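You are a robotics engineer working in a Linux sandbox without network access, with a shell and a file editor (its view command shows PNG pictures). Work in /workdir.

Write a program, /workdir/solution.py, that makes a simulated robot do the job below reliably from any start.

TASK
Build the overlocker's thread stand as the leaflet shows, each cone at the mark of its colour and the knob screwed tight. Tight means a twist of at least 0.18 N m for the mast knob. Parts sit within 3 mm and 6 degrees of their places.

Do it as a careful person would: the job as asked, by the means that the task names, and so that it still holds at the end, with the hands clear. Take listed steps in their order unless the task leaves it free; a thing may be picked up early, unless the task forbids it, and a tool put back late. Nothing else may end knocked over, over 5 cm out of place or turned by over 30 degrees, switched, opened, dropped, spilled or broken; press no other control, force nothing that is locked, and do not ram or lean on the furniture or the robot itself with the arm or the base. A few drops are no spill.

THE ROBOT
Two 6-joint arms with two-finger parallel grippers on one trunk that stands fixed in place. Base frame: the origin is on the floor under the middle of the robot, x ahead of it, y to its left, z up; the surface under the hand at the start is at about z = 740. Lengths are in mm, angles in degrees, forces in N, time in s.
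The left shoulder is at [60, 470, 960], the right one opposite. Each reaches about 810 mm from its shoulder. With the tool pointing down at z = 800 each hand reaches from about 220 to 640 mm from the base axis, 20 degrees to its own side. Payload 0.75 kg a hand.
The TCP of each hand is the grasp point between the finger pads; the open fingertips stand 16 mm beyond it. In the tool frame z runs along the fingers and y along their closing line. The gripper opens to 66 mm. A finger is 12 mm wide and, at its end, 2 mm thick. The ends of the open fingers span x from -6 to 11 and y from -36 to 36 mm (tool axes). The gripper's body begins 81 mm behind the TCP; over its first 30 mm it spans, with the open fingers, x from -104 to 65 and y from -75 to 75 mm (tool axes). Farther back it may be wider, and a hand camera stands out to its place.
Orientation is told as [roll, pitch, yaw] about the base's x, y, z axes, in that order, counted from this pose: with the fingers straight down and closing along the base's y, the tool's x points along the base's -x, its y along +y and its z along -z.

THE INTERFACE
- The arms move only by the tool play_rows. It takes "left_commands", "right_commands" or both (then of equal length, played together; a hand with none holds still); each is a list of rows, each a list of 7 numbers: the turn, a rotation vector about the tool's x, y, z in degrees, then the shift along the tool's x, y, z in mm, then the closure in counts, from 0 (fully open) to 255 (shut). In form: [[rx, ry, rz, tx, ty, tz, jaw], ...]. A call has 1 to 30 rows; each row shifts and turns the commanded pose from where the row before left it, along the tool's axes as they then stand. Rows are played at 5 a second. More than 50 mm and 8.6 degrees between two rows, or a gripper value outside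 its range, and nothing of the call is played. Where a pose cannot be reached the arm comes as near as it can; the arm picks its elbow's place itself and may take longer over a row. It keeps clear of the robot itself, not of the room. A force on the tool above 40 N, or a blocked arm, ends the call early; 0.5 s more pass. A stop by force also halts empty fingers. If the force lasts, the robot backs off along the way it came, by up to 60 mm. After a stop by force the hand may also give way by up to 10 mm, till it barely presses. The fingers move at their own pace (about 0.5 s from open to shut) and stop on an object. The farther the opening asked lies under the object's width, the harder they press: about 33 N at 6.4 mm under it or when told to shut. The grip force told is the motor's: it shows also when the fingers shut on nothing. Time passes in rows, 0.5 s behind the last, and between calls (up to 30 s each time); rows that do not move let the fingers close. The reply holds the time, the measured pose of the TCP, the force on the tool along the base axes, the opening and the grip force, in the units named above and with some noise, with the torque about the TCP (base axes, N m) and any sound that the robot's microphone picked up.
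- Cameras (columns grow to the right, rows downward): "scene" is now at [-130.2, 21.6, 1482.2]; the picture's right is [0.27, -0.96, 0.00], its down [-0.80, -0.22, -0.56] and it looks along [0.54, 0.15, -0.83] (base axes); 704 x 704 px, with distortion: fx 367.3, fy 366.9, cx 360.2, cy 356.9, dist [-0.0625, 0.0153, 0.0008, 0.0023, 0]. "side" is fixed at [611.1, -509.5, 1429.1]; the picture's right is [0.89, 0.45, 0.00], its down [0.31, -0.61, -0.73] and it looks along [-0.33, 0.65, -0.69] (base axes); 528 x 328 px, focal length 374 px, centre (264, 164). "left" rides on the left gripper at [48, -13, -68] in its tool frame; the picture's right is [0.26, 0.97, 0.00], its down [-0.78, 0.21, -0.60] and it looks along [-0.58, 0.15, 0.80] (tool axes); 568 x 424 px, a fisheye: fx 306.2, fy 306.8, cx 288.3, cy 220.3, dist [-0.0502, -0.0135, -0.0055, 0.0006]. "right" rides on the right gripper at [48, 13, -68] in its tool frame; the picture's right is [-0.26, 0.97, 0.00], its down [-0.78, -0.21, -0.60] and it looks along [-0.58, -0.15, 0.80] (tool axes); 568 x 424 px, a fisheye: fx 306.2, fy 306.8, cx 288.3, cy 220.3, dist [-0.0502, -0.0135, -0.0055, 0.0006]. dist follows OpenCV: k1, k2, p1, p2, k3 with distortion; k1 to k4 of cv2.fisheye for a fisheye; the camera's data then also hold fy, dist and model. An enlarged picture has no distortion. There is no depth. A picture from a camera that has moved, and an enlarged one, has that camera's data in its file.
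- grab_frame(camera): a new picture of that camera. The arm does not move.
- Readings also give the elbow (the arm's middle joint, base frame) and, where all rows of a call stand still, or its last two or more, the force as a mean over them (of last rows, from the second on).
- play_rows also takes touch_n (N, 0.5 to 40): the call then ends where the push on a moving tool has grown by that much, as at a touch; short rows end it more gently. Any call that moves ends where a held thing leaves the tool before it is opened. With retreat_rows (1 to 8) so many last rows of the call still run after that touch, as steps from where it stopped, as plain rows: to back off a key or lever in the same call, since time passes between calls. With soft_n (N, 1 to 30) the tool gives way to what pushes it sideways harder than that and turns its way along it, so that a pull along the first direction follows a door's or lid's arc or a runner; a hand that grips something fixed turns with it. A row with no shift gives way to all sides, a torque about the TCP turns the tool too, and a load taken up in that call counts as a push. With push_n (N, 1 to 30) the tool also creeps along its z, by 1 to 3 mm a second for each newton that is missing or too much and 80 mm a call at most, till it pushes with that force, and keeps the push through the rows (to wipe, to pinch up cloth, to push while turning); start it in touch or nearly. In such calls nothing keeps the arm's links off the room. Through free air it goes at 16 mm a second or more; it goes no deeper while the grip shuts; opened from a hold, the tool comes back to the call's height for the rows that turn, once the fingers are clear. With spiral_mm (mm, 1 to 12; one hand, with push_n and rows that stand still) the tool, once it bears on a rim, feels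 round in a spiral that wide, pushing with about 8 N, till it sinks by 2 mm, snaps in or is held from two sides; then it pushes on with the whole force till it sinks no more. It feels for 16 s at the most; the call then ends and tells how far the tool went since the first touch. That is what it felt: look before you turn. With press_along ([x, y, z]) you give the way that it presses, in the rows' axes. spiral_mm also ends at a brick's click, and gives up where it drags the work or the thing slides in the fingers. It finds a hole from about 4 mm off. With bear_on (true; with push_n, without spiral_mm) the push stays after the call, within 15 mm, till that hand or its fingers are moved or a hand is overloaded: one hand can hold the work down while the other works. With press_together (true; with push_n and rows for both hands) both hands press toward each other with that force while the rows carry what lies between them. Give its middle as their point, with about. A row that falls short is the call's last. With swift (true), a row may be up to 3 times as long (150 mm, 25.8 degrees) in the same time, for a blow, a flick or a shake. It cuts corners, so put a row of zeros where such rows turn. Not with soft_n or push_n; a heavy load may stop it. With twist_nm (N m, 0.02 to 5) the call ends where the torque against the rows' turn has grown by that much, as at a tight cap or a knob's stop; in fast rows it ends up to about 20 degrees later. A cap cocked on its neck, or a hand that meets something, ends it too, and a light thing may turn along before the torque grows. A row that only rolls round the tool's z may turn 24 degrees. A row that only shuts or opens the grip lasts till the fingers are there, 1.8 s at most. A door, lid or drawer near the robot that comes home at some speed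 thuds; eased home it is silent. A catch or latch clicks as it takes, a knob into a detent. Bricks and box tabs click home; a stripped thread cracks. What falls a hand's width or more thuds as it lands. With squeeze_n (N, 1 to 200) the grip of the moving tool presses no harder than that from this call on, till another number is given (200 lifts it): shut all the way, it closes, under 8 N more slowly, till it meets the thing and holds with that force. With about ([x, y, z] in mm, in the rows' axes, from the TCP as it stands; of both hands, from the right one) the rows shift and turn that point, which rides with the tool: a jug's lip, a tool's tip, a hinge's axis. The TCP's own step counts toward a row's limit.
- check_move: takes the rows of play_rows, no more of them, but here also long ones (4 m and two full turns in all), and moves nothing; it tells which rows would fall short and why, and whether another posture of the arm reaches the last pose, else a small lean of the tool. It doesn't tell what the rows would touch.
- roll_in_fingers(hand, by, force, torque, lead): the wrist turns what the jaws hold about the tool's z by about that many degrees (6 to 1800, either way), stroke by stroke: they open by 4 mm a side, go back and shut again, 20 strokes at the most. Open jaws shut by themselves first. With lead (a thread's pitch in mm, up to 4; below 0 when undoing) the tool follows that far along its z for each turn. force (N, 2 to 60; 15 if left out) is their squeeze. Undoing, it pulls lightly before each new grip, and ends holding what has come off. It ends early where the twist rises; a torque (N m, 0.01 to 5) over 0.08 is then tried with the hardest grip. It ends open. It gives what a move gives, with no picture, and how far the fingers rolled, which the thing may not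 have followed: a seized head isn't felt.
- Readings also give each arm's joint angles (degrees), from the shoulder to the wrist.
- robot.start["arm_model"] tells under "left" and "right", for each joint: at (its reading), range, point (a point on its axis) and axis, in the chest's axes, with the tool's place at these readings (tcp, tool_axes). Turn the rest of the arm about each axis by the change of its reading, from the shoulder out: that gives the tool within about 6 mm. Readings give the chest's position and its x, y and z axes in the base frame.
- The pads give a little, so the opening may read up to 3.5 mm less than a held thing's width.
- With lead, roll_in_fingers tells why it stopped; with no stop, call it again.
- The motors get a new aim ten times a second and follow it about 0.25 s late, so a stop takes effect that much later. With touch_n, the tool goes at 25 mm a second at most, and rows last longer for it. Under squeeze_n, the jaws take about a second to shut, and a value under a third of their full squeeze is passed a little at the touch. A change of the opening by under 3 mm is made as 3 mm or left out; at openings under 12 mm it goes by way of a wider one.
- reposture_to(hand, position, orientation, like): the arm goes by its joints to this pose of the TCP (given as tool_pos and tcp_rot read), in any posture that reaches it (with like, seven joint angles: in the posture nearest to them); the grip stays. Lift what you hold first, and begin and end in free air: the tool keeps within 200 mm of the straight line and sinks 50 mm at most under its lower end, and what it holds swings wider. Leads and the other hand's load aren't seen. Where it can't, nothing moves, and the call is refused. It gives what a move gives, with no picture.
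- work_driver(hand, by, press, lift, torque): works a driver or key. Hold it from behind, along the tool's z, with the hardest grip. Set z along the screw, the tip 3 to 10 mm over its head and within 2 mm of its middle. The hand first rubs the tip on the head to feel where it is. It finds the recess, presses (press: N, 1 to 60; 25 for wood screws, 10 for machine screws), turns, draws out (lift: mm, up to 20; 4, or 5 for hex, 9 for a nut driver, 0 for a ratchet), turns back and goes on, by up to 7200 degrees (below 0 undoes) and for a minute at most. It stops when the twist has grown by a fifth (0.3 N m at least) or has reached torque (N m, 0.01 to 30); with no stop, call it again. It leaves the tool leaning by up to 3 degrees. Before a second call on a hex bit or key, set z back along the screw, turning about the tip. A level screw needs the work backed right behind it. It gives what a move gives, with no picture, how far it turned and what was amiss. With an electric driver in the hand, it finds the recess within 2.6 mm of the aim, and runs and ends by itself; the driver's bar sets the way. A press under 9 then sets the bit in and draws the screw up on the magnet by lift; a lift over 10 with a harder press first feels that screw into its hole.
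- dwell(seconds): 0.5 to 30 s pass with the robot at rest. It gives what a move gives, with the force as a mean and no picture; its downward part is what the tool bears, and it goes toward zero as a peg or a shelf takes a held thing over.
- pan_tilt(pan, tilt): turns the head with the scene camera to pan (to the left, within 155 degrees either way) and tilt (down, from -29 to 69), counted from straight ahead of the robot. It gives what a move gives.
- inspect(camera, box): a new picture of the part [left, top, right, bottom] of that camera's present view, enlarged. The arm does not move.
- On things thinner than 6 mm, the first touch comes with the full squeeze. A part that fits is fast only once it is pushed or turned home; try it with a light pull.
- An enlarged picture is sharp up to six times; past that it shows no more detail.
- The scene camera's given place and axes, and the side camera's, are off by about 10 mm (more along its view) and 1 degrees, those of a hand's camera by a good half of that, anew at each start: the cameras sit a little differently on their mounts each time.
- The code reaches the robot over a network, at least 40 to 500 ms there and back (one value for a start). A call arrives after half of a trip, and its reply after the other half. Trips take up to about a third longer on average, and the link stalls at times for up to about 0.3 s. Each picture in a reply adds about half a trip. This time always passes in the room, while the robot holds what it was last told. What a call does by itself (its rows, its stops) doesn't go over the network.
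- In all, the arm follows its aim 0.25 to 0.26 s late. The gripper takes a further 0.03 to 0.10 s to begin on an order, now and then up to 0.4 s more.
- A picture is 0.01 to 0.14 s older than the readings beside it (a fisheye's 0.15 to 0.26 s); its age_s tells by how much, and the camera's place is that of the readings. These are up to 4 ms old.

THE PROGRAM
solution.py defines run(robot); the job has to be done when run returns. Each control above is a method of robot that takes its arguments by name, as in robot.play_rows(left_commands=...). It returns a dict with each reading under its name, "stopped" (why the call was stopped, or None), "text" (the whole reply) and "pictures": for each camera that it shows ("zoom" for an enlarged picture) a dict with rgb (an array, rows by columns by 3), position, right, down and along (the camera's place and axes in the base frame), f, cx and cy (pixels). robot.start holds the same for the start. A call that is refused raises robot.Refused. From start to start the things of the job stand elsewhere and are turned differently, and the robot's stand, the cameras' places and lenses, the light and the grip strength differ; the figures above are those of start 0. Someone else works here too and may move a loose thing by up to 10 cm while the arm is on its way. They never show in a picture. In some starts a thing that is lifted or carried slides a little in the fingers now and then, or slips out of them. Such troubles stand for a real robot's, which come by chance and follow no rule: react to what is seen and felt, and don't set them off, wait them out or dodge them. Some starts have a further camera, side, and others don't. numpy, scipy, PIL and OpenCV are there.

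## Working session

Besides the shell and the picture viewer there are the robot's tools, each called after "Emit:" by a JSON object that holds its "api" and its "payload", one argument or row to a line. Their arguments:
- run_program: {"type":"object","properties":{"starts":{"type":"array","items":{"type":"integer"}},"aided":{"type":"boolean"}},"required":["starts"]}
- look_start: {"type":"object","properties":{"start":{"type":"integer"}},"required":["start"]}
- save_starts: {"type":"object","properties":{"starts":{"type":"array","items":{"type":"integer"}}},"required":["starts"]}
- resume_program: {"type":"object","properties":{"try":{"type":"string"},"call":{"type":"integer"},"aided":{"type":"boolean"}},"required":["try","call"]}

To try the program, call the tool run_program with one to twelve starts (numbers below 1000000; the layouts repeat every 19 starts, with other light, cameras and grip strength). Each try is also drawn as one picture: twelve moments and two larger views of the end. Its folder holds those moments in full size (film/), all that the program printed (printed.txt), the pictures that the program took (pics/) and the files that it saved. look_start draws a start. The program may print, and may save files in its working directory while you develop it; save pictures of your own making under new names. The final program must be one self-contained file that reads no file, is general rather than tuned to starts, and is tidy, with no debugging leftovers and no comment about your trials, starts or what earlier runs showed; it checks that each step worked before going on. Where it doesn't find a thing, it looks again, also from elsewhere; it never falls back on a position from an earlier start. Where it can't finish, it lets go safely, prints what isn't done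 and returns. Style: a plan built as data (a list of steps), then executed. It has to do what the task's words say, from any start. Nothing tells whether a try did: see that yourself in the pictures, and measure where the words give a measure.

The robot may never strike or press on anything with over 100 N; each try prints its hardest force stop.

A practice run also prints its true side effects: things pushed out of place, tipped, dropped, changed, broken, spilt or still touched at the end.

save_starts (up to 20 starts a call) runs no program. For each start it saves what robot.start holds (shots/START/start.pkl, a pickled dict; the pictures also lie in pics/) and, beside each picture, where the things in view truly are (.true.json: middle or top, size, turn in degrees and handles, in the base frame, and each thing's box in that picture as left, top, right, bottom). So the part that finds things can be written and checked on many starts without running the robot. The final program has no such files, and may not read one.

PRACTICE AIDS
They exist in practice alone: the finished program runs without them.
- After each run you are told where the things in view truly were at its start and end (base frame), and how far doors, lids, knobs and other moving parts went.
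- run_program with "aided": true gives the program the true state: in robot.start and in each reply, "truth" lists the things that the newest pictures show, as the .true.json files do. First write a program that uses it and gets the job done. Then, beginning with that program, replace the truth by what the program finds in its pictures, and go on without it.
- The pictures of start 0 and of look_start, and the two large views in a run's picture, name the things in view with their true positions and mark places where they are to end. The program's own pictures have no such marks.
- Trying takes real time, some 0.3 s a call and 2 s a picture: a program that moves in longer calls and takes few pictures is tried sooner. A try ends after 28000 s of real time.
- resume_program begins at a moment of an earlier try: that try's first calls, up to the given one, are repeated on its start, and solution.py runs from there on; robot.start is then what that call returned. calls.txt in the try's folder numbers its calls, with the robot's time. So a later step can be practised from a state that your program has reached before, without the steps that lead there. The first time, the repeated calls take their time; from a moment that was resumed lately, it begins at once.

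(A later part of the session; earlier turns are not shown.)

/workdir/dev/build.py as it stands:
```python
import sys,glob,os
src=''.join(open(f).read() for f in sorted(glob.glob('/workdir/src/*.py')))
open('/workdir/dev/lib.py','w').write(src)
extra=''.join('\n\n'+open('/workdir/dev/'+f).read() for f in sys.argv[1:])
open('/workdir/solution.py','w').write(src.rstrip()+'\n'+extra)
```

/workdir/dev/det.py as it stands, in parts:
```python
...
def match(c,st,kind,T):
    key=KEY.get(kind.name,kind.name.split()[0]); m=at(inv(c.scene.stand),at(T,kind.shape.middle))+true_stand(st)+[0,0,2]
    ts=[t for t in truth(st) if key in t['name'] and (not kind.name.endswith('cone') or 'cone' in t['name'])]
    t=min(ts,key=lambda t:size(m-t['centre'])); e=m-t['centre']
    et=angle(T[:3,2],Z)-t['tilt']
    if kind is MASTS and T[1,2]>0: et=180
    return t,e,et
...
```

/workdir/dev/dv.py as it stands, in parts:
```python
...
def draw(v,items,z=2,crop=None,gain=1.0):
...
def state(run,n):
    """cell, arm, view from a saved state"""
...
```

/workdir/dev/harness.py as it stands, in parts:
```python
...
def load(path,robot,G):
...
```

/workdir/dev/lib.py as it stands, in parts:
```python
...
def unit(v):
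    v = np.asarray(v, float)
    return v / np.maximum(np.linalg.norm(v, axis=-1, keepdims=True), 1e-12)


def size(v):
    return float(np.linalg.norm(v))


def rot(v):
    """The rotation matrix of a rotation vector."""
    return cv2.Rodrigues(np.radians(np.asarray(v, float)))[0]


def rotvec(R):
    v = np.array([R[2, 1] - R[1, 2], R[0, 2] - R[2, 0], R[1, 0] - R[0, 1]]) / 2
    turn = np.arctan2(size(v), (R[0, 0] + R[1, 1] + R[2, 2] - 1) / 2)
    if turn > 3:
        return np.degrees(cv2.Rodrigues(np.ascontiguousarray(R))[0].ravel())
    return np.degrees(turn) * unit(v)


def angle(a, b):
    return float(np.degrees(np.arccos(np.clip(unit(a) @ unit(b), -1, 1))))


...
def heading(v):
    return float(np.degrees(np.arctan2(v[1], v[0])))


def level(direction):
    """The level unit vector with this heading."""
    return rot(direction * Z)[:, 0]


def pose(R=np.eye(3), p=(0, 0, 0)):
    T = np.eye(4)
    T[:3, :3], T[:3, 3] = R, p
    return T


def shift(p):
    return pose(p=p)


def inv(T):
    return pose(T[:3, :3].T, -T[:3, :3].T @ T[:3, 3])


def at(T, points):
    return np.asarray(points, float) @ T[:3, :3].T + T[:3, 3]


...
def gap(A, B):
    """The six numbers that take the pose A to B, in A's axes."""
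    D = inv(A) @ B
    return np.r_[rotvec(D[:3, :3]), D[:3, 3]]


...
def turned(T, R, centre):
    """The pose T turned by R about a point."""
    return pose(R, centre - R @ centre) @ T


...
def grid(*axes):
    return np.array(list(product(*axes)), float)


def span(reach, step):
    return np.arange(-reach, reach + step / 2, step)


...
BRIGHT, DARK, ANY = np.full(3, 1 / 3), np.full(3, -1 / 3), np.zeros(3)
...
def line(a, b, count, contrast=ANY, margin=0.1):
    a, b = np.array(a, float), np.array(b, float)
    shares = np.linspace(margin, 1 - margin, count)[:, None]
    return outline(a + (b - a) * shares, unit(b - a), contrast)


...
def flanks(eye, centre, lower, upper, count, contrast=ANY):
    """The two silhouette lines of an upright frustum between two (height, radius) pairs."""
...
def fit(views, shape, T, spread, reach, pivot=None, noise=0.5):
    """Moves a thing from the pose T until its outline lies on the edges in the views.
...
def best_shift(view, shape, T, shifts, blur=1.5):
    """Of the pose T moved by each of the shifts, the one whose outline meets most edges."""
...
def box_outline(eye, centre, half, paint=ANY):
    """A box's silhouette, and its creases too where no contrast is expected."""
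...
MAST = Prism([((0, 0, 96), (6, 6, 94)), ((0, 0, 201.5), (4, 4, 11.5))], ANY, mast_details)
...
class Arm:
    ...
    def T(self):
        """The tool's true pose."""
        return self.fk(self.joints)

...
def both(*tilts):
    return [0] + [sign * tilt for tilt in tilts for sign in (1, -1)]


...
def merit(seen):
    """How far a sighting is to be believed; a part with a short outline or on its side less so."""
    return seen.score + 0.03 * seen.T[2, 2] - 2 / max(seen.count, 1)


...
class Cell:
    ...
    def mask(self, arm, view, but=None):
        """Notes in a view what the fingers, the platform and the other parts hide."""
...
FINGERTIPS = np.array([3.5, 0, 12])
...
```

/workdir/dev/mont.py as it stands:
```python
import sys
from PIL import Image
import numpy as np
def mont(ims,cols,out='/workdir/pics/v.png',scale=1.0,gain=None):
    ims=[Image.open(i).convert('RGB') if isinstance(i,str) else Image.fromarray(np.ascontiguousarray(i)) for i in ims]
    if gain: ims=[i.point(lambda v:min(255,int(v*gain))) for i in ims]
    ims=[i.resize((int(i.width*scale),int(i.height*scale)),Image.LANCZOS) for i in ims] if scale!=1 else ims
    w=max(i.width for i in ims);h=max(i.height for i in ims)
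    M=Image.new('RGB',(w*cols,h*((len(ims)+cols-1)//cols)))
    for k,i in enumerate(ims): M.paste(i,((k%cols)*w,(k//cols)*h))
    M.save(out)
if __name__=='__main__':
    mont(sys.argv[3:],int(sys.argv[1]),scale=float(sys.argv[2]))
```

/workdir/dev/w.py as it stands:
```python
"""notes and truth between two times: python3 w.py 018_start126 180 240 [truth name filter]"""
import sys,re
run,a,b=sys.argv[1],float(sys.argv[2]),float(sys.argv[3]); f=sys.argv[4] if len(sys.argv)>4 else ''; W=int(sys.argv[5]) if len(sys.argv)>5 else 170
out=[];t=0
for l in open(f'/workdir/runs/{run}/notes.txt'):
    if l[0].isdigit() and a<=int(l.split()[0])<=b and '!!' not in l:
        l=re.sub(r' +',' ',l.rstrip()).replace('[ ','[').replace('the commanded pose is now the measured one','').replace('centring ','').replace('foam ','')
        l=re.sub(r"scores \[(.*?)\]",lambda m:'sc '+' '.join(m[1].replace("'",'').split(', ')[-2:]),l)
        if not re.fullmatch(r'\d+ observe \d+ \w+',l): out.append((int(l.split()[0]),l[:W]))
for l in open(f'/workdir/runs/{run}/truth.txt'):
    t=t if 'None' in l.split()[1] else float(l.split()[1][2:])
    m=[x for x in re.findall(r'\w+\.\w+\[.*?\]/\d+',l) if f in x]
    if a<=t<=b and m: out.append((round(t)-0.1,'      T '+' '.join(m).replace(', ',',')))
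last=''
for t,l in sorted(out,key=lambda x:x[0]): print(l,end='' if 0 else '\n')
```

View /workdir/pics/v.png

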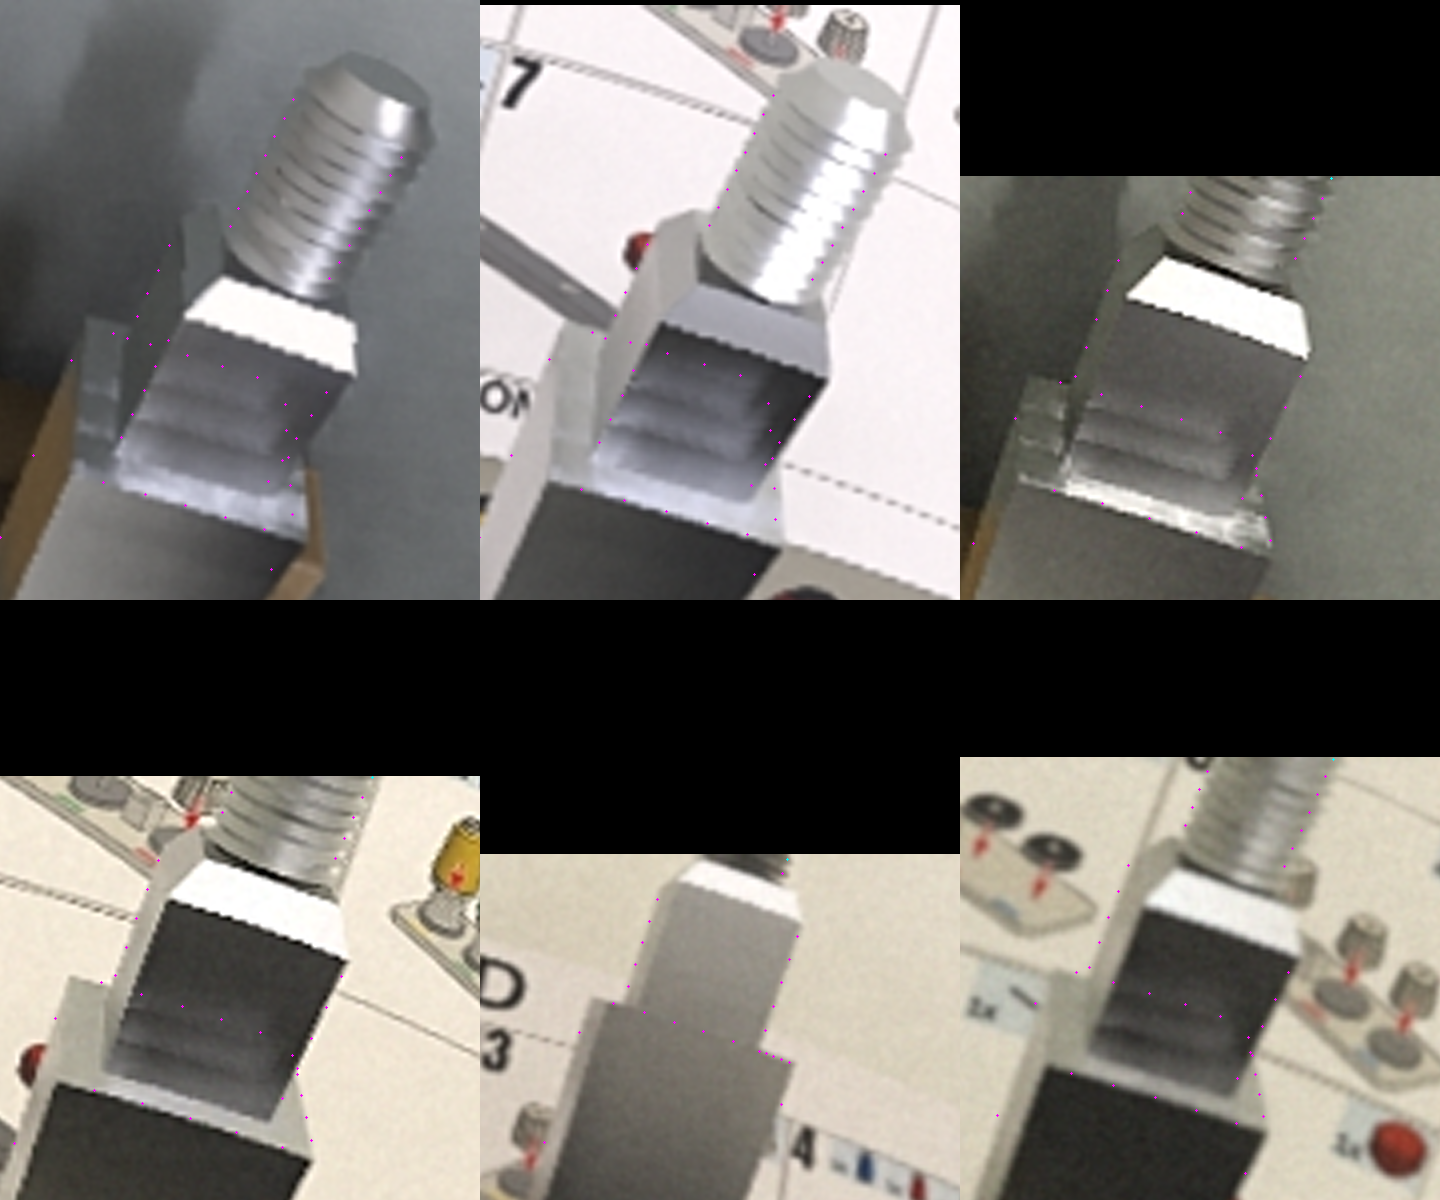

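```bash
cd /workdir/dev; python3 build.py >/dev/null; cat > mastset.py <<'EOF'
from dv import *
import re
def cases():
    out=[]
    for d in sorted(glob.glob('/workdir/runs/01[89]*')+glob.glob('/workdir/runs/02*')+glob.glob('/workdir/runs/03*')):
        if not glob.glob(d+'/notes.txt'): continue
        run=d.split('/')[-1]; seq=[]; direct=False
        def flush(ok):
            if seq and direct: out.append(dict(run=run,ok=ok,ns=[n for n,_ in seq],mv=seq[0][1]))
        for l in open(d+'/notes.txt'):
            if ' PLAN ' in l: flush(False); seq=[]; direct='PLAN mast' in l and l.strip().endswith('None')
            m=re.match(r'(\d+) measure (\d+) mast w (\S+) moved \[(.*?)\]',l)
            if m: seq.append((int(m[2]),np.array(m[4].split(),float)))
            if 'confirm True mast' in l: flush(True); seq=[]
    for k in out:
        k['S']=[state(k['run'],n) for n in k['ns']]
        for c,a,v in k['S']: c.mask(a,v,a.load)
        H=k['S'][0][1].load.held; mv=k['mv']; k['take']=pose(rot(-mv[:3])@H[:3,:3],H[:3,3]-mv[3:])
        if k['run'] in('027_start179','026_start1010') : k['ok']=False
    return out
if __name__=='__main__':
    for k in cases():
        print(k['run'],k['ok'],k['ns'],'eye',at(inv(k['take']),k['S'][0][1].mount[:3,3]).round(),(inv(k['S'][-1][0].scene.stand)@k['S'][-1][1].T@k['take'])[:3,3].round(1),(inv(k['S'][-1][0].scene.stand)@k['S'][-1][1].T@k['S'][-1][1].load.held)[:3,3].round(1))
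EOF
python3 mastset.py
```

```text
018_start114 True [94, 95] eye [-51.  16. 236.] [-6.9  1.7 20. ] [ 1.9 -0.8 22.2]
018_start137 True [82, 83] eye [-60.  17. 219.] [-0.5  1.  18.8] [-1.8  1.6 20.1]
018_start138 True [97, 98] eye [-46.  12. 224.] [ 0.9  0.3 20.3] [-0.6  1.  21.2]
018_start140 True [92, 93] eye [-54.  15. 224.] [ 1.9 -0.  21.1] [-0.3  1.2 22.3]
018_start141 True [79, 80] eye [-45.  16. 229.] [ 1.5  0.2 22.1] [ 0.9 -0.8 24.1]
018_start146 True [89, 90] eye [-54.   9. 234.] [ 0.1 -0.1 21. ] [ 1.1 -0.2 22.5]
018_start147 True [95, 96] eye [-56.  15. 233.] [ 0.2 -0.2 18.5] [-1.2  1.3 22. ]
022_start115 True [98, 99, 100, 101] eye [-47.   8. 234.] [ 4.7  0.7 20.9] [ 1.  -0.2 23.8]
022_start116 True [83, 84] eye [-43.  13. 232.] [ 1.7  1.  21.8] [ 0.5 -0.5 22.3]
022_start124 True [134, 135] eye [-59.  11. 214.] [ 1.3 -1.4 21.8] [-0.1  0.3 22.2]
022_start125 True [83, 84] eye [-45.  14. 230.] [ 0.7 -1.  19.9] [ 0.8 -0.6 22.5]
022_start126 True [117, 118] eye [-53.  14. 225.] [ 1.3  0.8 20.7] [-0.4  1.1 22.9]
022_start129 True [86, 87, 88, 89] eye [-46.   6. 220.] [ 1.5  1.7 21.4] [ 0.7  0.4 21.3]
022_start130 True [79, 80] eye [-45.  14. 225.] [ 0.6  0.6 20.5] [-0.7  0.5 21.9]
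022_start131 True [78, 79] eye [-45.   9. 227.] [ 1.7  0.1 20.9] [ 1.3 -0.1 22.6]
022_start132 True [76, 77] eye [-49.   9. 229.] [ 0.4  0.3 22.6] [ 0.4 -0.3 23.4]
022_start136 True [98, 99] eye [-48.  12. 222.] [-0.2 -2.1 21.1] [-0.9  0.3 22.7]
022_start139 True [93, 94, 95, 96] eye [-52.  17. 227.] [ 2.8  1.8 23. ] [ 0.8  0.8 24.6]
022_start147 True [86, 87] eye [-57.  15. 234.] [ 0.8  0.8 20. ] [-0.9  0.9 22.5]
024_start154 False [550] eye [-48.  14. 226.] [-107.9 -105.7   33.3] [-102.2 -120.4   24. ]
024_start163 False [671, 672, 673, 674, 675, 676, 677, 678, 679, 680, 681, 682, 683, 684, 685, 686, 687, 688, 689, 690, 691, 692, 693, 694, 695, 696, 697, 698, 699, 700] eye [-83.  10. 194.] [ 54.1 309.1  -1.4] [ 56.6 312.3  24.8]
024_start163 False [702, 703, 704, 705, 706, 707, 708, 709, 710, 711, 712, 713, 714, 715, 716, 717, 718, 719, 720, 721, 722, 723, 724, 725, 726, 727, 728, 729, 730, 731] eye [-82.  10. 195.] [ 53.7 305.1  -5.9] [ 55.5 308.3  26.9]
024_start163 False [736, 737, 738, 739, 740, 741, 742, 743, 744, 745, 746, 747, 748, 749, 750, 751, 752, 753, 754, 755, 756, 757, 758, 759, 760, 761, 762, 763, 764] eye [-83.  10. 194.] [ 74.6 235.1  -7.6] [ 77.4 236.2  26.6]
024_start165 True [313, 314, 315, 316] eye [-62.  15. 207.] [ 2.5 -1.7 22.3] [ 1.1 -0.2 22.5]
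026_start1010 False [85, 86] eye [-54.  13. 235.] [-0.  -0.9 19.7] [ 0.2 -0.4 21.6]
026_start174 True [81, 82, 83, 84, 85, 86, 87, 88] eye [-44.   3. 223.] [10.1 -0.2 23.7] [-1.4  0.1 21.9]
027_start175 True [99, 100, 101, 102] eye [-80.  14. 189.] [-4.8  1.4 24.9] [-4.3  2.7 23.4]
027_start176 True [140, 141, 142, 143] eye [-50.  14. 231.] [ 3.4 -1.6 21. ] [ 0.5 -0.5 22.1]
027_start178 True [84, 85, 86, 87, 88, 89, 90, 91, 92, 93, 94, 95, 96, 97, 98, 99, 100, 101] eye [-49.  21. 233.] [ 9.3  0.2 22.1] [ 2.8 -0.6 24.4]
027_start179 False [92, 93] eye [-50.  16. 232.] [ 4.9 -3.2 17.7] [ 0.   0.4 20.7]
027_start180 True [111, 112] eye [-54.  11. 214.] [ 0.5  0.7 21.6] [ 0.7 -0.4 21.9]
027_start181 True [154, 155] eye [-66.  12. 220.] [ 2.7  1.6 20.3] [ 2.1  0.3 19.8]
027_start182 True [84, 85] eye [-49.  12. 230.] [-0.2 -0.5 19.4] [-0.7 -0.2 21.5]
027_start183 True [86, 87] eye [-41.   9. 218.] [ 0.6  0.6 20.4] [ 0.5 -0.2 21.9]
027_start184 True [96, 97] eye [-48.  14. 234.] [ 1.5  0.4 19.8] [ 0.8 -0.2 22.5]
027_start185 True [80, 81, 82, 83] eye [-63.   8. 220.] [ 1.9  1.7 24.3] [-3.5  2.1 21.7]
027_start186 True [93, 94, 95, 96] eye [-49.  24. 236.] [ 3.9  0.2 19.8] [-1.  -2.3 21.6]
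028_start176 True [78, 79, 80] eye [-51.  14. 231.] [-0.5 -0.3 22.6] [ 2.9 -1.8 23.9]
028_start177 False [90] eye [-51.  12. 225.] [-105.4  106.2    2.1] [-104.8  104.7    3.3]
028_start177 True [97, 98, 99] eye [-82.  13. 190.] [-0.5  1.2 21.7] [-3.5  2.  21.7]
028_start179 False [83, 84, 85, 86] eye [-49.  16. 231.] [-102.8  108.4   42.4] [-106.7  107.4   33. ]
028_start179 True [88, 89, 90] eye [-50.  16. 232.] [ 1.2  0.  18.9] [ 0.3  0.2 23.5]
028_start180 True [111, 112, 113] eye [-54.  10. 216.] [ 1.   0.7 23.1] [ 0.9  0.2 23.2]
028_start181 True [87, 88, 89, 90, 91] eye [-64.  12. 219.] [ 1.2  0.5 23.1] [ 1.2  0.3 22.7]
028_start184 False [104, 105, 106, 107, 108] eye [-49.  13. 234.] [-96.3 109.8  44.3] [-103.2  106.4   33.2]
028_start184 False [110, 111, 112, 113, 114] eye [-48.  14. 234.] [-96.8 116.7  35.9] [-99.4 112.   33.8]
028_start184 False [116, 117, 118, 119, 120] eye [-48.  14. 234.] [-88.  120.4  36.7] [-90.6 115.4  34.1]
028_start184 True [122, 123, 124, 125, 126, 127, 128] eye [-34.  14. 241.] [ 0.4  9.5 18.9] [ 0.9  1.7 21.9]
```

```bash
cd /workdir/dev; sed -i "s/in('027_start179','026_start1010') /=='027_start179'/" mastset.py; cat > t51.py <<'EOF'
from mastset import *
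K=[k for k in cases() if not k['run'].startswith('024_start1'+'63') and k['run']!='024_start154']
def mk(tw=4,tz=200,cw=3,cz=202,sr=2.6,bw=6,stud=8,sh=6,ch=0):
    def shape(eye):
        body=box_outline(eye,96*Z,np.array([bw,bw,94.]))
        hidden=(body[:,2]>189.9)&(((eye-body[:,:3])*np.cross(Z,body[:,3:6])).sum(1)*0+1>0)
        # far edges of the top: outward normal points away from the eye
        out=np.where(np.abs(body[:,3:4])>0.5,np.sign(body[:,1:2])*Y,np.sign(body[:,0:1])*X)
        far=(body[:,2]>189.9)&(((eye-body[:,:3])*out).sum(1)<0)
        body=body[~far]
        ten=box_outline(eye,(190+tz)/2*Z,np.array([tw,tw,(tz-190)/2]))
        P=[body,*[ten[np.abs(ten[:,5])>0.5]]*2,flanks(eye,np.zeros(3),(203,sr),(212,sr),stud)]
        n=level(90*round(heading(eye)/90)); t=np.cross(Z,n)
        P.append(line(tw*(n-t)+tz*Z,tw*(n+t)+tz*Z,sh,ANY,0.15))
        P.append(line(cw*(n-t)+cz*Z,cw*(n+t)+cz*Z,ch,ANY,0.15))
        return np.vstack(P)
    return shape
if __name__=='__main__':
  base=dict(tw=4,tz=200,cw=3,cz=202,sr=2.6,bw=6,ch=5)
  S=[k['S'][i] for k in K for i in (0,-1)][::2]
  def ev(**p):
    sh=mk(**(base|p)); r=[]
    for c,a,v in S:
        T=a.T@a.load.held; piv=a.T@shift(FINGERTIPS)
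        s=fit([v],sh,T,(0.7,0.7,1.5,1.5,1.2,1.5),8,piv,0.5); r.append(s.score)
    return round(np.mean(r),3)
  for name,vals in dict(tz=(199,199.5,200,200.5,201),tw=(3.8,3.9,4,4.1,4.2),cz=(201,201.5,202,202.5),cw=(2.5,2.8,3,3.3),sr=(2.5,2.6,2.7,2.8,2.9,3),bw=(5.8,5.9,6,6.1)).items():
    R=[ev(**{name:x}) for x in vals]; base[name]=vals[int(np.argmax(R))]; print(name,dict(zip(vals,R)))
EOF
time python3 t51.py
```

```text
tz {199: np.float64(0.781), 199.5: np.float64(0.832), 200: np.float64(0.811), 200.5: np.float64(0.769), 201: np.float64(0.786)}
tw {3.8: np.float64(0.79), 3.9: np.float64(0.844), 4: np.float64(0.832), 4.1: np.float64(0.824), 4.2: np.float64(0.774)}
cz {201: np.float64(0.817), 201.5: np.float64(0.857), 202: np.float64(0.844), 202.5: np.float64(0.836)}
cw {2.5: np.float64(0.858), 2.8: np.float64(0.857), 3: np.float64(0.857), 3.3: np.float64(0.854)}
sr {2.5: np.float64(0.838), 2.6: np.float64(0.858), 2.7: np.float64(0.889), 2.8: np.float64(0.901), 2.9: np.float64(0.91), 3: np.float64(0.894)}
bw {5.8: np.float64(0.907), 5.9: np.float64(0.915), 6: np.float64(0.91), 6.1: np.float64(0.884)}
real	0m19.972s
user	0m18.735s
sys	0m1.297s
```

```bash
cd /workdir/dev; cat > t52.py <<'EOF'
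from t51 import *
import lib
good=mk(tw=3.9,tz=199.6,cw=2.6,cz=201.5,sr=2.9,bw=5.95,ch=5)
def measure(v,a,shape,held,spread,top=False):
    tool=a.T; pivot,expected=tool@shift(FINGERTIPS),tool@held
    seen=fit([v],shape,expected,spread,12,pivot@pose(rot(heading(held[2::-2,2])*Y)),0.7)
    S=[(merit(seen)+0.06,seen)]
    for turn,slid in [(0,2)]+[(t,11) for t in both(10,20,32)]:
        g=turned(expected,rot(turn*tool[:3,1]),pivot[:3,3]); sh=grid(span(slid,1),(0,),span(slid,1))@tool[:3,:3].T
        g=best_shift(v,shape,g,sh,2.5).T; seen=fit([v],shape,g,(2,6,2,3,1,3),12,pivot,0.7)
        S.append((merit(seen)-0.005*size(gap(inv(pivot)@expected,inv(pivot)@seen.T)),seen))
        if max(b for b,_ in S)>0.66: break
    b,seen=max(S,key=lambda x:x[0]); return inv(tool)@seen.T,seen.score
def chain(k,shape,s0,s1,fromfirst=False):
    held=k['take']; out=[]
    for i,(c,a,v) in enumerate(k['S']):
        held,sc=measure(v,a,shape,out[0][0] if fromfirst and i else held,s1 if i else s0); out.append((held,sc))
    return out
def los(k,h): return unit(at(h,200*Z)-k['S'][0][1].mount[:3,3])
def ev(shape,s0,s1,ff=False,verbose=False):
    E=[];Sc=[]
    for k in K:
        o=chain(k,shape,s0,s1,ff); c,a,v=k['S'][-1]; foot=(inv(c.scene.stand)@a.T@o[-1][0])[:3,3]
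        f0=(inv(c.scene.stand)@a.T@o[-2 if len(o)>1 else 0][0])[:3,3]
        if k['ok']: E.append(np.r_[foot[:2],f0[:2]])
        Sc+=[s for _,s in o]
        if verbose: print(k['run'][:3],k['run'][9:],int(k['ok']),'foot',foot.round(1),'los',*[f"{angle(los(k,h),los(k,o[0][0])):.1f}" for h,_ in o[1:]],'| turn',*[f"{rotvec(h[:3,:3]@k['take'][:3,:3].T)[1]:.1f}" for h,_ in o],'| sc',min(s for _,s in o).__round__(2))
    E=np.array(E); print(s0,s1,ff,'mean',E.mean(0),'sd',E.std(0),'max',np.abs(E).max(0),'score',np.mean(Sc).round(3))
if __name__=='__main__':
    L=(0.7,0.7,0.7,1.5,0.7,1.5); P=(0.7,3,0.7,0.25,0.7,2)
    ev(MAST.outline,L,L); ev(MAST.outline,L,P)
    ev(good,L,L); ev(good,L,P); 
    for s0 in [(0.7,0.7,1.5,1.5,1.2,1.5),(0.7,1.5,1.5,1.5,1.2,1.5),(0.5,3,1.5,1.5,1.2,2)]:
        for s1 in [s0,P,(0.2,3,0.2,0.25,0.2,2),(0.2,3,0.2,0.6,0.2,1)]: ev(good,s0,s1)
EOF
time python3 t52.py
```

```text
(0.7, 0.7, 0.7, 1.5, 0.7, 1.5) (0.7, 0.7, 0.7, 1.5, 0.7, 1.5) False mean [-0.24  0.36 -0.41  0.44] sd [2.15 1.27 2.   1.34] max [6.46 3.96 6.98 5.09] score 0.876
(0.7, 0.7, 0.7, 1.5, 0.7, 1.5) (0.7, 3, 0.7, 0.25, 0.7, 2) False mean [-0.04  0.22 -0.42  0.42] sd [2.18 1.23 1.85 1.24] max [5.39 2.79 6.98 4.08] score 0.881
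(0.7, 0.7, 0.7, 1.5, 0.7, 1.5) (0.7, 0.7, 0.7, 1.5, 0.7, 1.5) False mean [ 0.05  0.41 -0.01  0.47] sd [2.12 0.92 2.09 1.06] max [9.1  2.86 9.82 3.49] score 0.958
(0.7, 0.7, 0.7, 1.5, 0.7, 1.5) (0.7, 3, 0.7, 0.25, 0.7, 2) False mean [ 0.46  0.24 -0.06  0.51] sd [1.73 1.   1.23 1.09] max [4.23 3.47 3.86 4.58] score 0.956
(0.7, 0.7, 1.5, 1.5, 1.2, 1.5) (0.7, 0.7, 1.5, 1.5, 1.2, 1.5) False mean [0.06 0.43 0.03 0.46] sd [2.24 0.94 2.14 1.1 ] max [9.17 2.84 9.95 3.58] score 0.957
(0.7, 0.7, 1.5, 1.5, 1.2, 1.5) (0.7, 3, 0.7, 0.25, 0.7, 2) False mean [0.56 0.21 0.22 0.44] sd [1.89 1.06 1.35 1.14] max [4.22 4.04 3.8  5.15] score 0.957
(0.7, 0.7, 1.5, 1.5, 1.2, 1.5) (0.2, 3, 0.2, 0.25, 0.2, 2) False mean [0.29 0.32 0.03 0.47] sd [1.79 0.8  1.24 0.97] max [3.86 1.88 3.45 3.47] score 0.957
(0.7, 0.7, 1.5, 1.5, 1.2, 1.5) (0.2, 3, 0.2, 0.6, 0.2, 1) False mean [0.09 0.37 0.01 0.48] sd [1.83 0.8  1.26 0.98] max [4.1  1.91 3.43 3.61] score 0.957
(0.7, 1.5, 1.5, 1.5, 1.2, 1.5) (0.7, 1.5, 1.5, 1.5, 1.2, 1.5) False mean [0.4  0.12 0.68 0.13] sd [2.23 0.93 1.69 0.96] max [4.65 2.17 5.31 2.64] score 0.957
(0.7, 1.5, 1.5, 1.5, 1.2, 1.5) (0.7, 3, 0.7, 0.25, 0.7, 2) False mean [ 1.09 -0.01  0.77  0.21] sd [2.23 1.19 1.62 1.32] max [4.74 4.24 5.18 5.46] score 0.957
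(0.7, 1.5, 1.5, 1.5, 1.2, 1.5) (0.2, 3, 0.2, 0.25, 0.2, 2) False mean [0.86 0.07 0.75 0.19] sd [2.08 0.94 1.54 1.09] max [5.28 2.23 4.45 3.47] score 0.956
(0.7, 1.5, 1.5, 1.5, 1.2, 1.5) (0.2, 3, 0.2, 0.6, 0.2, 1) False mean [0.63 0.11 0.7  0.2 ] sd [2.08 0.93 1.52 1.09] max [4.88 2.29 4.41 3.59] score 0.958
(0.5, 3, 1.5, 1.5, 1.2, 2) (0.5, 3, 1.5, 1.5, 1.2, 2) False mean [ 0.55  0.01  1.06 -0.01] sd [2.53 1.01 1.75 0.98] max [5.84 2.5  5.67 2.66] score 0.957
(0.5, 3, 1.5, 1.5, 1.2, 2) (0.7, 3, 0.7, 0.25, 0.7, 2) False mean [ 1.41 -0.14  1.34  0.01] sd [2.49 1.3  1.83 1.38] max [6.23 4.49 6.25 5.68] score 0.956
(0.5, 3, 1.5, 1.5, 1.2, 2) (0.2, 3, 0.2, 0.25, 0.2, 2) False mean [ 1.31 -0.11  1.31 -0.02] sd [2.35 0.98 1.76 1.11] max [7.33 2.46 5.41 3.54] score 0.956
(0.5, 3, 1.5, 1.5, 1.2, 2) (0.2, 3, 0.2, 0.6, 0.2, 1) False mean [ 1.09 -0.08  1.26 -0.01] sd [2.3  0.97 1.73 1.12] max [6.6  2.45 5.28 3.65] score 0.957
real	1m11.785s
user	1m10.090s
sys	0m1.711s
```

```bash
cd /workdir/dev; cat > t53.py <<'EOF'
from t52 import *
L=(0.7,0.7,0.7,1.5,0.7,1.5)
ev(good,L,(0.2,3,0.2,0.4,0.2,1.5),verbose=True)
ev(good,L,(0.2,3,0.2,0.4,0.2,1.5),True)
ev(good,(0.7,0.4,0.7,1.5,0.7,2.5),(0.2,3,0.2,0.4,0.2,1.5))
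ev(good,(0.5,0.4,1,1.5,1,2.5),(0.2,2,0.2,0.4,0.2,1.5))
EOF
time python3 t53.py; cat t40.py
```

```text
018 114 1 foot [-1.7  1.7 22.1] los 0.4 | turn 2.9 2.8 | sc 0.97
018 137 1 foot [-1.6  1.1 20.1] los 0.1 | turn 0.4 0.6 | sc 0.94
018 138 1 foot [ 0.3  0.6 21.4] los 0.1 | turn 0.7 1.0 | sc 0.96
018 140 1 foot [ 1.5  0.4 22.3] los 0.1 | turn 0.6 1.1 | sc 0.98
018 141 1 foot [ 0.   0.  24.1] los 0.2 | turn 0.5 0.5 | sc 0.97
018 146 1 foot [ 1.1 -0.3 22. ] los 0.0 | turn 0.2 1.0 | sc 0.91
018 147 1 foot [-0.3  0.9 22. ] los 0.0 | turn 1.1 1.2 | sc 0.93
022 115 1 foot [ 1.  -0.1 22.6] los 0.6 0.5 0.7 | turn 0.3 -0.3 -0.5 -0.7 | sc 0.89
022 116 1 foot [-0.4  0.8 24.8] los 0.3 | turn 0.4 0.4 | sc 0.95
022 124 1 foot [ 1.9 -0.5 22.3] los 0.2 | turn 0.7 1.6 | sc 0.95
022 125 1 foot [ 0.7 -0.4 22.7] los 0.2 | turn 1.2 1.3 | sc 0.96
022 126 1 foot [-0.7  1.  22.7] los 0.2 | turn 0.3 0.2 | sc 0.97
022 129 1 foot [-4.   1.6 21.4] los 0.4 0.4 0.3 | turn 0.2 -0.8 -0.9 -2.1 | sc 0.95
022 130 1 foot [-0.6  0.5 21.8] los 0.1 | turn 0.3 0.5 | sc 0.93
022 131 1 foot [ 1.3  0.1 22.5] los 0.1 | turn 0.5 0.8 | sc 0.96
022 132 1 foot [ 0.6 -0.5 23.4] los 0.0 | turn 0.5 0.8 | sc 0.96
022 136 1 foot [ 1.7 -0.9 23.1] los 0.5 | turn 0.6 1.8 | sc 0.92
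022 139 1 foot [-1.5  1.6 24.4] los 0.6 0.5 0.6 | turn 0.4 -0.1 -0.4 -0.4 | sc 0.95
022 147 1 foot [-0.6  0.9 22.6] los 0.1 | turn 0.4 0.6 | sc 0.97
024 165 1 foot [ 3.4 -0.7 23.1] los 0.5 0.5 0.6 | turn 0.4 0.2 0.2 1.2 | sc 0.96
026 1010 1 foot [ 1.2 -0.7 21.5] los 0.1 | turn 0.3 0.9 | sc 0.99
026 174 1 foot [-3.9  0.1 21.5] los 0.8 0.7 1.4 1.3 2.0 2.0 1.9 | turn -0.8 -1.3 -1.7 -2.4 -2.3 -3.9 -3.8 -4.9 | sc 0.96
027 175 1 foot [-0.3  1.7 23.3] los 0.4 0.3 1.3 | turn 0.2 2.4 2.0 2.3 | sc 0.92
027 176 1 foot [ 1.3 -0.8 22.6] los 0.7 0.7 0.8 | turn 0.5 0.4 0.2 -0.0 | sc 0.94
027 178 1 foot [ 1.4  0.3 24.2] los 0.4 0.5 0.9 0.9 1.4 1.4 1.7 1.8 2.0 2.0 2.3 2.3 2.5 2.6 3.0 3.1 3.0 | turn 3.2 2.9 2.8 2.2 2.0 1.2 1.0 0.5 0.2 -0.0 -0.1 -0.4 -0.5 -1.0 -1.2 -1.6 -2.0 -2.2 | sc 0.95
027 179 0 foot [-4. -2. 20.] los 0.1 | turn 0.1 0.1 | sc 0.71
027 180 1 foot [ 0.9 -0.5 21.8] los 0.0 | turn 0.3 0.7 | sc 1.0
027 181 1 foot [ 2.3  0.2 19.7] los 0.2 | turn 0.2 0.8 | sc 0.94
027 182 1 foot [-0.4 -0.3 21.6] los 0.0 | turn 0.3 0.6 | sc 0.96
027 183 1 foot [ 0.6 -0.2 21.9] los 0.1 | turn 0.3 0.8 | sc 0.97
027 184 1 foot [-0.3  0.4 22.3] los 0.1 | turn 0.4 0.6 | sc 0.99
027 185 1 foot [-3.6  2.  22.6] los 0.1 0.1 0.2 | turn -0.1 -0.4 -0.4 -1.9 | sc 0.91
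027 186 1 foot [ 0.7  0.9 22.3] los 0.5 0.6 1.0 | turn 0.7 0.3 0.4 -0.4 | sc 0.94
028 176 1 foot [ 0.2 -0.3 23.9] los 0.1 0.2 | turn 0.2 0.9 1.3 | sc 0.84
028 177 0 foot [-105.1  105.1    3.3] los | turn 0.2 | sc 0.96
028 177 1 foot [-3.5  1.9 21.7] los 0.1 0.4 | turn -0.4 -0.2 -0.6 | sc 0.92
028 179 0 foot [-101.6  107.5   41.1] los 1.1 1.1 2.3 | turn 1.1 1.7 1.8 1.8 | sc 0.97
028 179 1 foot [-0.8  1.2 23.6] los 0.0 0.3 | turn 0.9 1.2 1.4 | sc 0.91
028 180 1 foot [ 0.9  0.1 23.1] los 0.1 0.1 | turn 0.2 0.3 0.3 | sc 0.95
028 181 1 foot [ 3.4 -0.7 23. ] los 0.2 0.5 0.4 0.5 | turn 0.5 1.8 2.4 2.0 1.9 | sc 0.88
028 184 0 foot [-98.7 106.2  41.1] los 0.6 0.5 0.7 0.5 | turn -0.3 1.4 1.3 1.8 2.7 | sc 0.75
028 184 0 foot [-97.5 111.7  36.8] los 1.1 1.6 1.5 1.6 | turn -0.5 1.5 1.4 1.2 1.4 | sc 0.84
028 184 0 foot [-87.9 114.9  38.6] los 0.2 0.4 0.1 0.2 | turn 1.2 1.3 1.3 1.0 1.4 | sc 0.96
028 184 1 foot [ 0.4  1.3 22.6] los 0.6 2.0 1.7 3.0 2.8 2.9 | turn -0.4 0.8 0.7 0.1 -0.7 -1.4 -2.1 | sc 0.88
(0.7, 0.7, 0.7, 1.5, 0.7, 1.5) (0.2, 3, 0.2, 0.4, 0.2, 1.5) False mean [ 0.07  0.38 -0.05  0.49] sd [1.74 0.84 1.19 0.95] max [4.   1.98 3.66 3.26] score 0.959
(0.7, 0.7, 0.7, 1.5, 0.7, 1.5) (0.2, 3, 0.2, 0.4, 0.2, 1.5) True mean [0.33 0.3  0.05 0.41] sd [1.74 0.92 1.54 0.91] max [5.61 2.17 6.46 2.38] score 0.959
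(0.7, 0.4, 0.7, 1.5, 0.7, 2.5) (0.2, 3, 0.2, 0.4, 0.2, 1.5) False mean [-0.23  0.51 -0.38  0.63] sd [1.76 0.86 1.25 0.96] max [3.99 1.97 2.7  3.05] score 0.958
(0.5, 0.4, 1, 1.5, 1, 2.5) (0.2, 2, 0.2, 0.4, 0.2, 1.5) False mean [-0.1   0.47 -0.27  0.58] sd [1.73 0.86 1.22 1.  ] max [3.84 1.92 2.47 3.68] score 0.959
from dv import *
import lib
run='026_start1010'
n=[int(l.split()[2]) for l in open(f'/workdir/runs/{run}/notes.txt') if ' measure ' in l and 'mast w' in l][0]
c0,a0,v0=state(run,n); held=a0.load.held
c,h,plan=ck(run,12); arm=c.arms[0]; part=[p for p in c.scene.parts if p.kind is MASTS][0]
part.holder,part.held,arm.load=arm,held,part; arm.width=a0.width
ims=[]
for k in (480,487,490,497,500,505,508,514,517,522,525,530):
    pic=loadpic(f'/workdir/runs/025_start1010/pics/{k}_left')
    c.robot=types.SimpleNamespace(grab_frame=lambda camera:{'pictures':{'left':pic}})
    arm.q=arm.ik(View(pic).told@inv(arm.told_mount),strict=False)
    b=part.held; v=Handler.measure(h,arm,k>480); T=inv(c.scene.stand)@arm.T@part.held
    print(k,'foot',T[:3,3],'lean',np.degrees(T[:2,2]),'moved',gap(b,part.held),'grip at',at(inv(part.held),FINGERTIPS))
    c.mask(arm,v,part); im=draw(v,[(MAST.outline,arm.T@part.held)],2,gain=1.3); ims.append(im[0:700,400:800])
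mont(ims[::2],6,scale=.75)
real	0m22.525s
user	0m20.968s
sys	0m1.594s
```

```bash
cd /workdir/dev; cat > t54.py <<'EOF'
from t52 import *
L=(0.7,0.7,0.7,1.5,0.7,1.5); P=(0.2,3,0.2,0.4,0.2,1.5)
ims=[]
for k in K:
    if k['run'] in('027_start179','028_start179') and not k['ok'] or k['ns'][0]==104:
        o=chain(k,good,L,P)
        for (c,a,v),(h,s) in list(zip(k['S'],o))[:2]:
            ims.append(draw(v,[(good,a.T@h)],2,gain=1.2)[:640,440:920])
            piv=a.T@shift(FINGERTIPS); r=[]
            for t in (-6,-3,0,3,6,9):
                g=turned(a.T@k['take'],rot(t*a.T[:3,1]),piv[:3,3])
                g=best_shift(v,good,g,grid(span(4,0.5),span(2,.5),span(4,0.5))@a.T[:3,:3].T,2.5).T
                f=fit([v],good,g,(0.7,2,0.7,1.5,0.7,1.5),6,piv,0.7); hh=inv(a.T)@f.T
                r.append(f"{t}:{f.score:.2f}/{rotvec(hh[:3,:3]@k['take'][:3,:3].T)[1]:.1f}/{(at(inv(hh),FINGERTIPS)-at(inv(k['take']),FINGERTIPS)).round(1)}")
            print(k['run'],*r)
mont(ims,3)
EOF
python3 t54.py; python3 w.py 027_start179 640 760 mast 120 | grep " T \|measure" | head -20;  python3 w.py 028_start179 640 690 mast 120 | grep " T \|measure" | head -20
```

```text
027_start179 -6:0.47/-6.0/[ 1.8  1.5 -2.9] -3:0.57/-3.4/[5.6 2.1 0. ] 0:0.61/0.3/[5.1 1.9 0.9] 3:0.57/3.7/[ 1.1  1.9 -2.9] 6:0.96/7.3/[ 2.6  0.5 -3.7] 9:0.96/7.8/[ 2.4  0.5 -4.1]
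027_start179 -6:0.51/-6.7/[6.3 2.4 2.1] -3:0.52/-2.9/[4.6 2.  0.5] 0:0.67/1.0/[5.  1.8 0.4] 3:0.66/3.4/[ 4.1  0.8 -1.1] 6:1.00/7.2/[ 2.5  0.5 -3.5] 9:0.97/7.5/[ 2.5  0.5 -3.9]
028_start179 -6:0.65/-5.2/[5.8 1.9 0.2] -3:0.66/-3.0/[ 4.8  1.9 -0.8] 0:0.91/1.7/[ 2.7  1.  -3.1] 3:0.90/2.3/[ 2.4  1.1 -3.3] 6:0.71/5.4/[4.  1.9 3.4] 9:0.64/6.9/[2.3 2.6 3.7]
028_start179 -6:0.70/-4.4/[5.6 1.7 1. ] -3:0.57/-1.2/[ 4.2  1.3 -0.5] 0:0.99/2.5/[ 2.3  1.  -2.1] 3:0.99/3.0/[ 2.6  0.8 -2.8] 6:0.91/4.6/[ 1.2  1.1 -3. ] 9:0.75/7.6/[-2.7  1.8 -2.3]
028_start184 -6:0.70/-6.2/[6.2 1.9 0.3] -3:0.68/-2.7/[-3.4  2.1  4.2] 0:0.82/-0.8/[-0.9  2.1  1.4] 3:0.95/1.7/[ 3.   1.  -3.5] 6:0.61/4.6/[5.2 1.8 2.7] 9:0.62/7.8/[2.6 1.9 2.2]
028_start184 -6:0.73/-4.3/[ 4.8  1.1 -0.1] -3:0.84/-1.5/[1.5 1.1 0.1] 0:0.97/1.3/[ 3.3  0.8 -3.4] 3:1.00/1.9/[ 3.   1.  -3.7] 6:0.65/7.0/[-4.9  1.9 -1.8] 9:0.74/7.7/[-3.6  1.7 -1.6]
714 measure 88 blue cone w 46.20 moved [-0. 0.4 0.1 3.5 0.6 1.8] sc 1.00/90 1.00/89 stand 1.00/89 [-0.5 0.3 -0.1] at [-1
719 measure 89 blue cone w 46.20 moved [0. 0.1 -0. 0. -0. -0.1] sc 1.00/90 1.00/90 stand 1.00/90 [-0.5 0.4 -0.3] at [-1.
      T squ.mast[351,254,765]/90
      T squ.mast[351,253,798]/90
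      T squ.mast[460,205,1068]/55
      T squ.mast[458,256,915]/6
      T squ.mast[458,257,914]/6
754 measure 92 mast w 11.20 moved [0.8 1.2 0.7 0.3 -2.9 -5.7] sc 0.41/74 0.90/72 stand 0.92/39 [-0.3 1. 0.9] at [-5.8 4.
      T squ.mast[465,256,904]/5
      T squ.mast[466,254,903]/5
      T squ.mast[466,253,890]/5
758 measure 93 mast w 11.20 moved [0.2 -0.1 0.1 -0.2 -0.6 -0.1] sc 0.92/72 0.95/43 stand 0.95/43 [-0.3 0.8 1. ] at [0. 0
      T squ.mast[467,253,877]/6
      T squ.mast[350,254,765]/90
648 measure 83 mast w 11.20 moved [-0. -0. 0. -0.4 1. -1. ] sc 0.80/74 0.90/31 stand 0.90/31 [0.4 0.1 -0.6] at [-107.8 1
      T squ.mast[351,254,798]/90
      T squ.mast[457,203,1069]/58
      T squ.mast[455,255,912]/2
      T squ.mast[454,254,911]/2
664 measure 84 mast w 11.20 moved [0.2 3.3 -0.5 5.7 1.6 6.5] sc 0.85/73 0.97/38 stand 0.97/38 [0.2 -0.5 2.1] at [5.2 -2.
      T squ.mast[452,257,910]/3
      T squ.mast[451,256,910]/3
667 measure 85 mast w 11.20 moved [0.1 0.3 -0.3 0.6 0.6 0.5] sc 0.80/76 0.95/40 stand 0.95/40 [-0.5 0.3 1.6] at [-2.1 -0
      T squ.mast[452,255,911]/2
      T squ.mast[453,256,913]/2
      T squ.mast[448,229,974]/78
      T squ.mast[354,257,800]/93
      T squ.mast[354,257,799]/93
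683 measure 86 mast w 11.20 moved [-0.2 0.5 -0.2 0.2 0.6 1.5] sc 0.76/75 0.95/55 stand 0.95/55 [-0.4 -0.6 -0.2] at [-106
      T squ.mast[354,255,772]/93
      T squ.mast[354,256,765]/90
```

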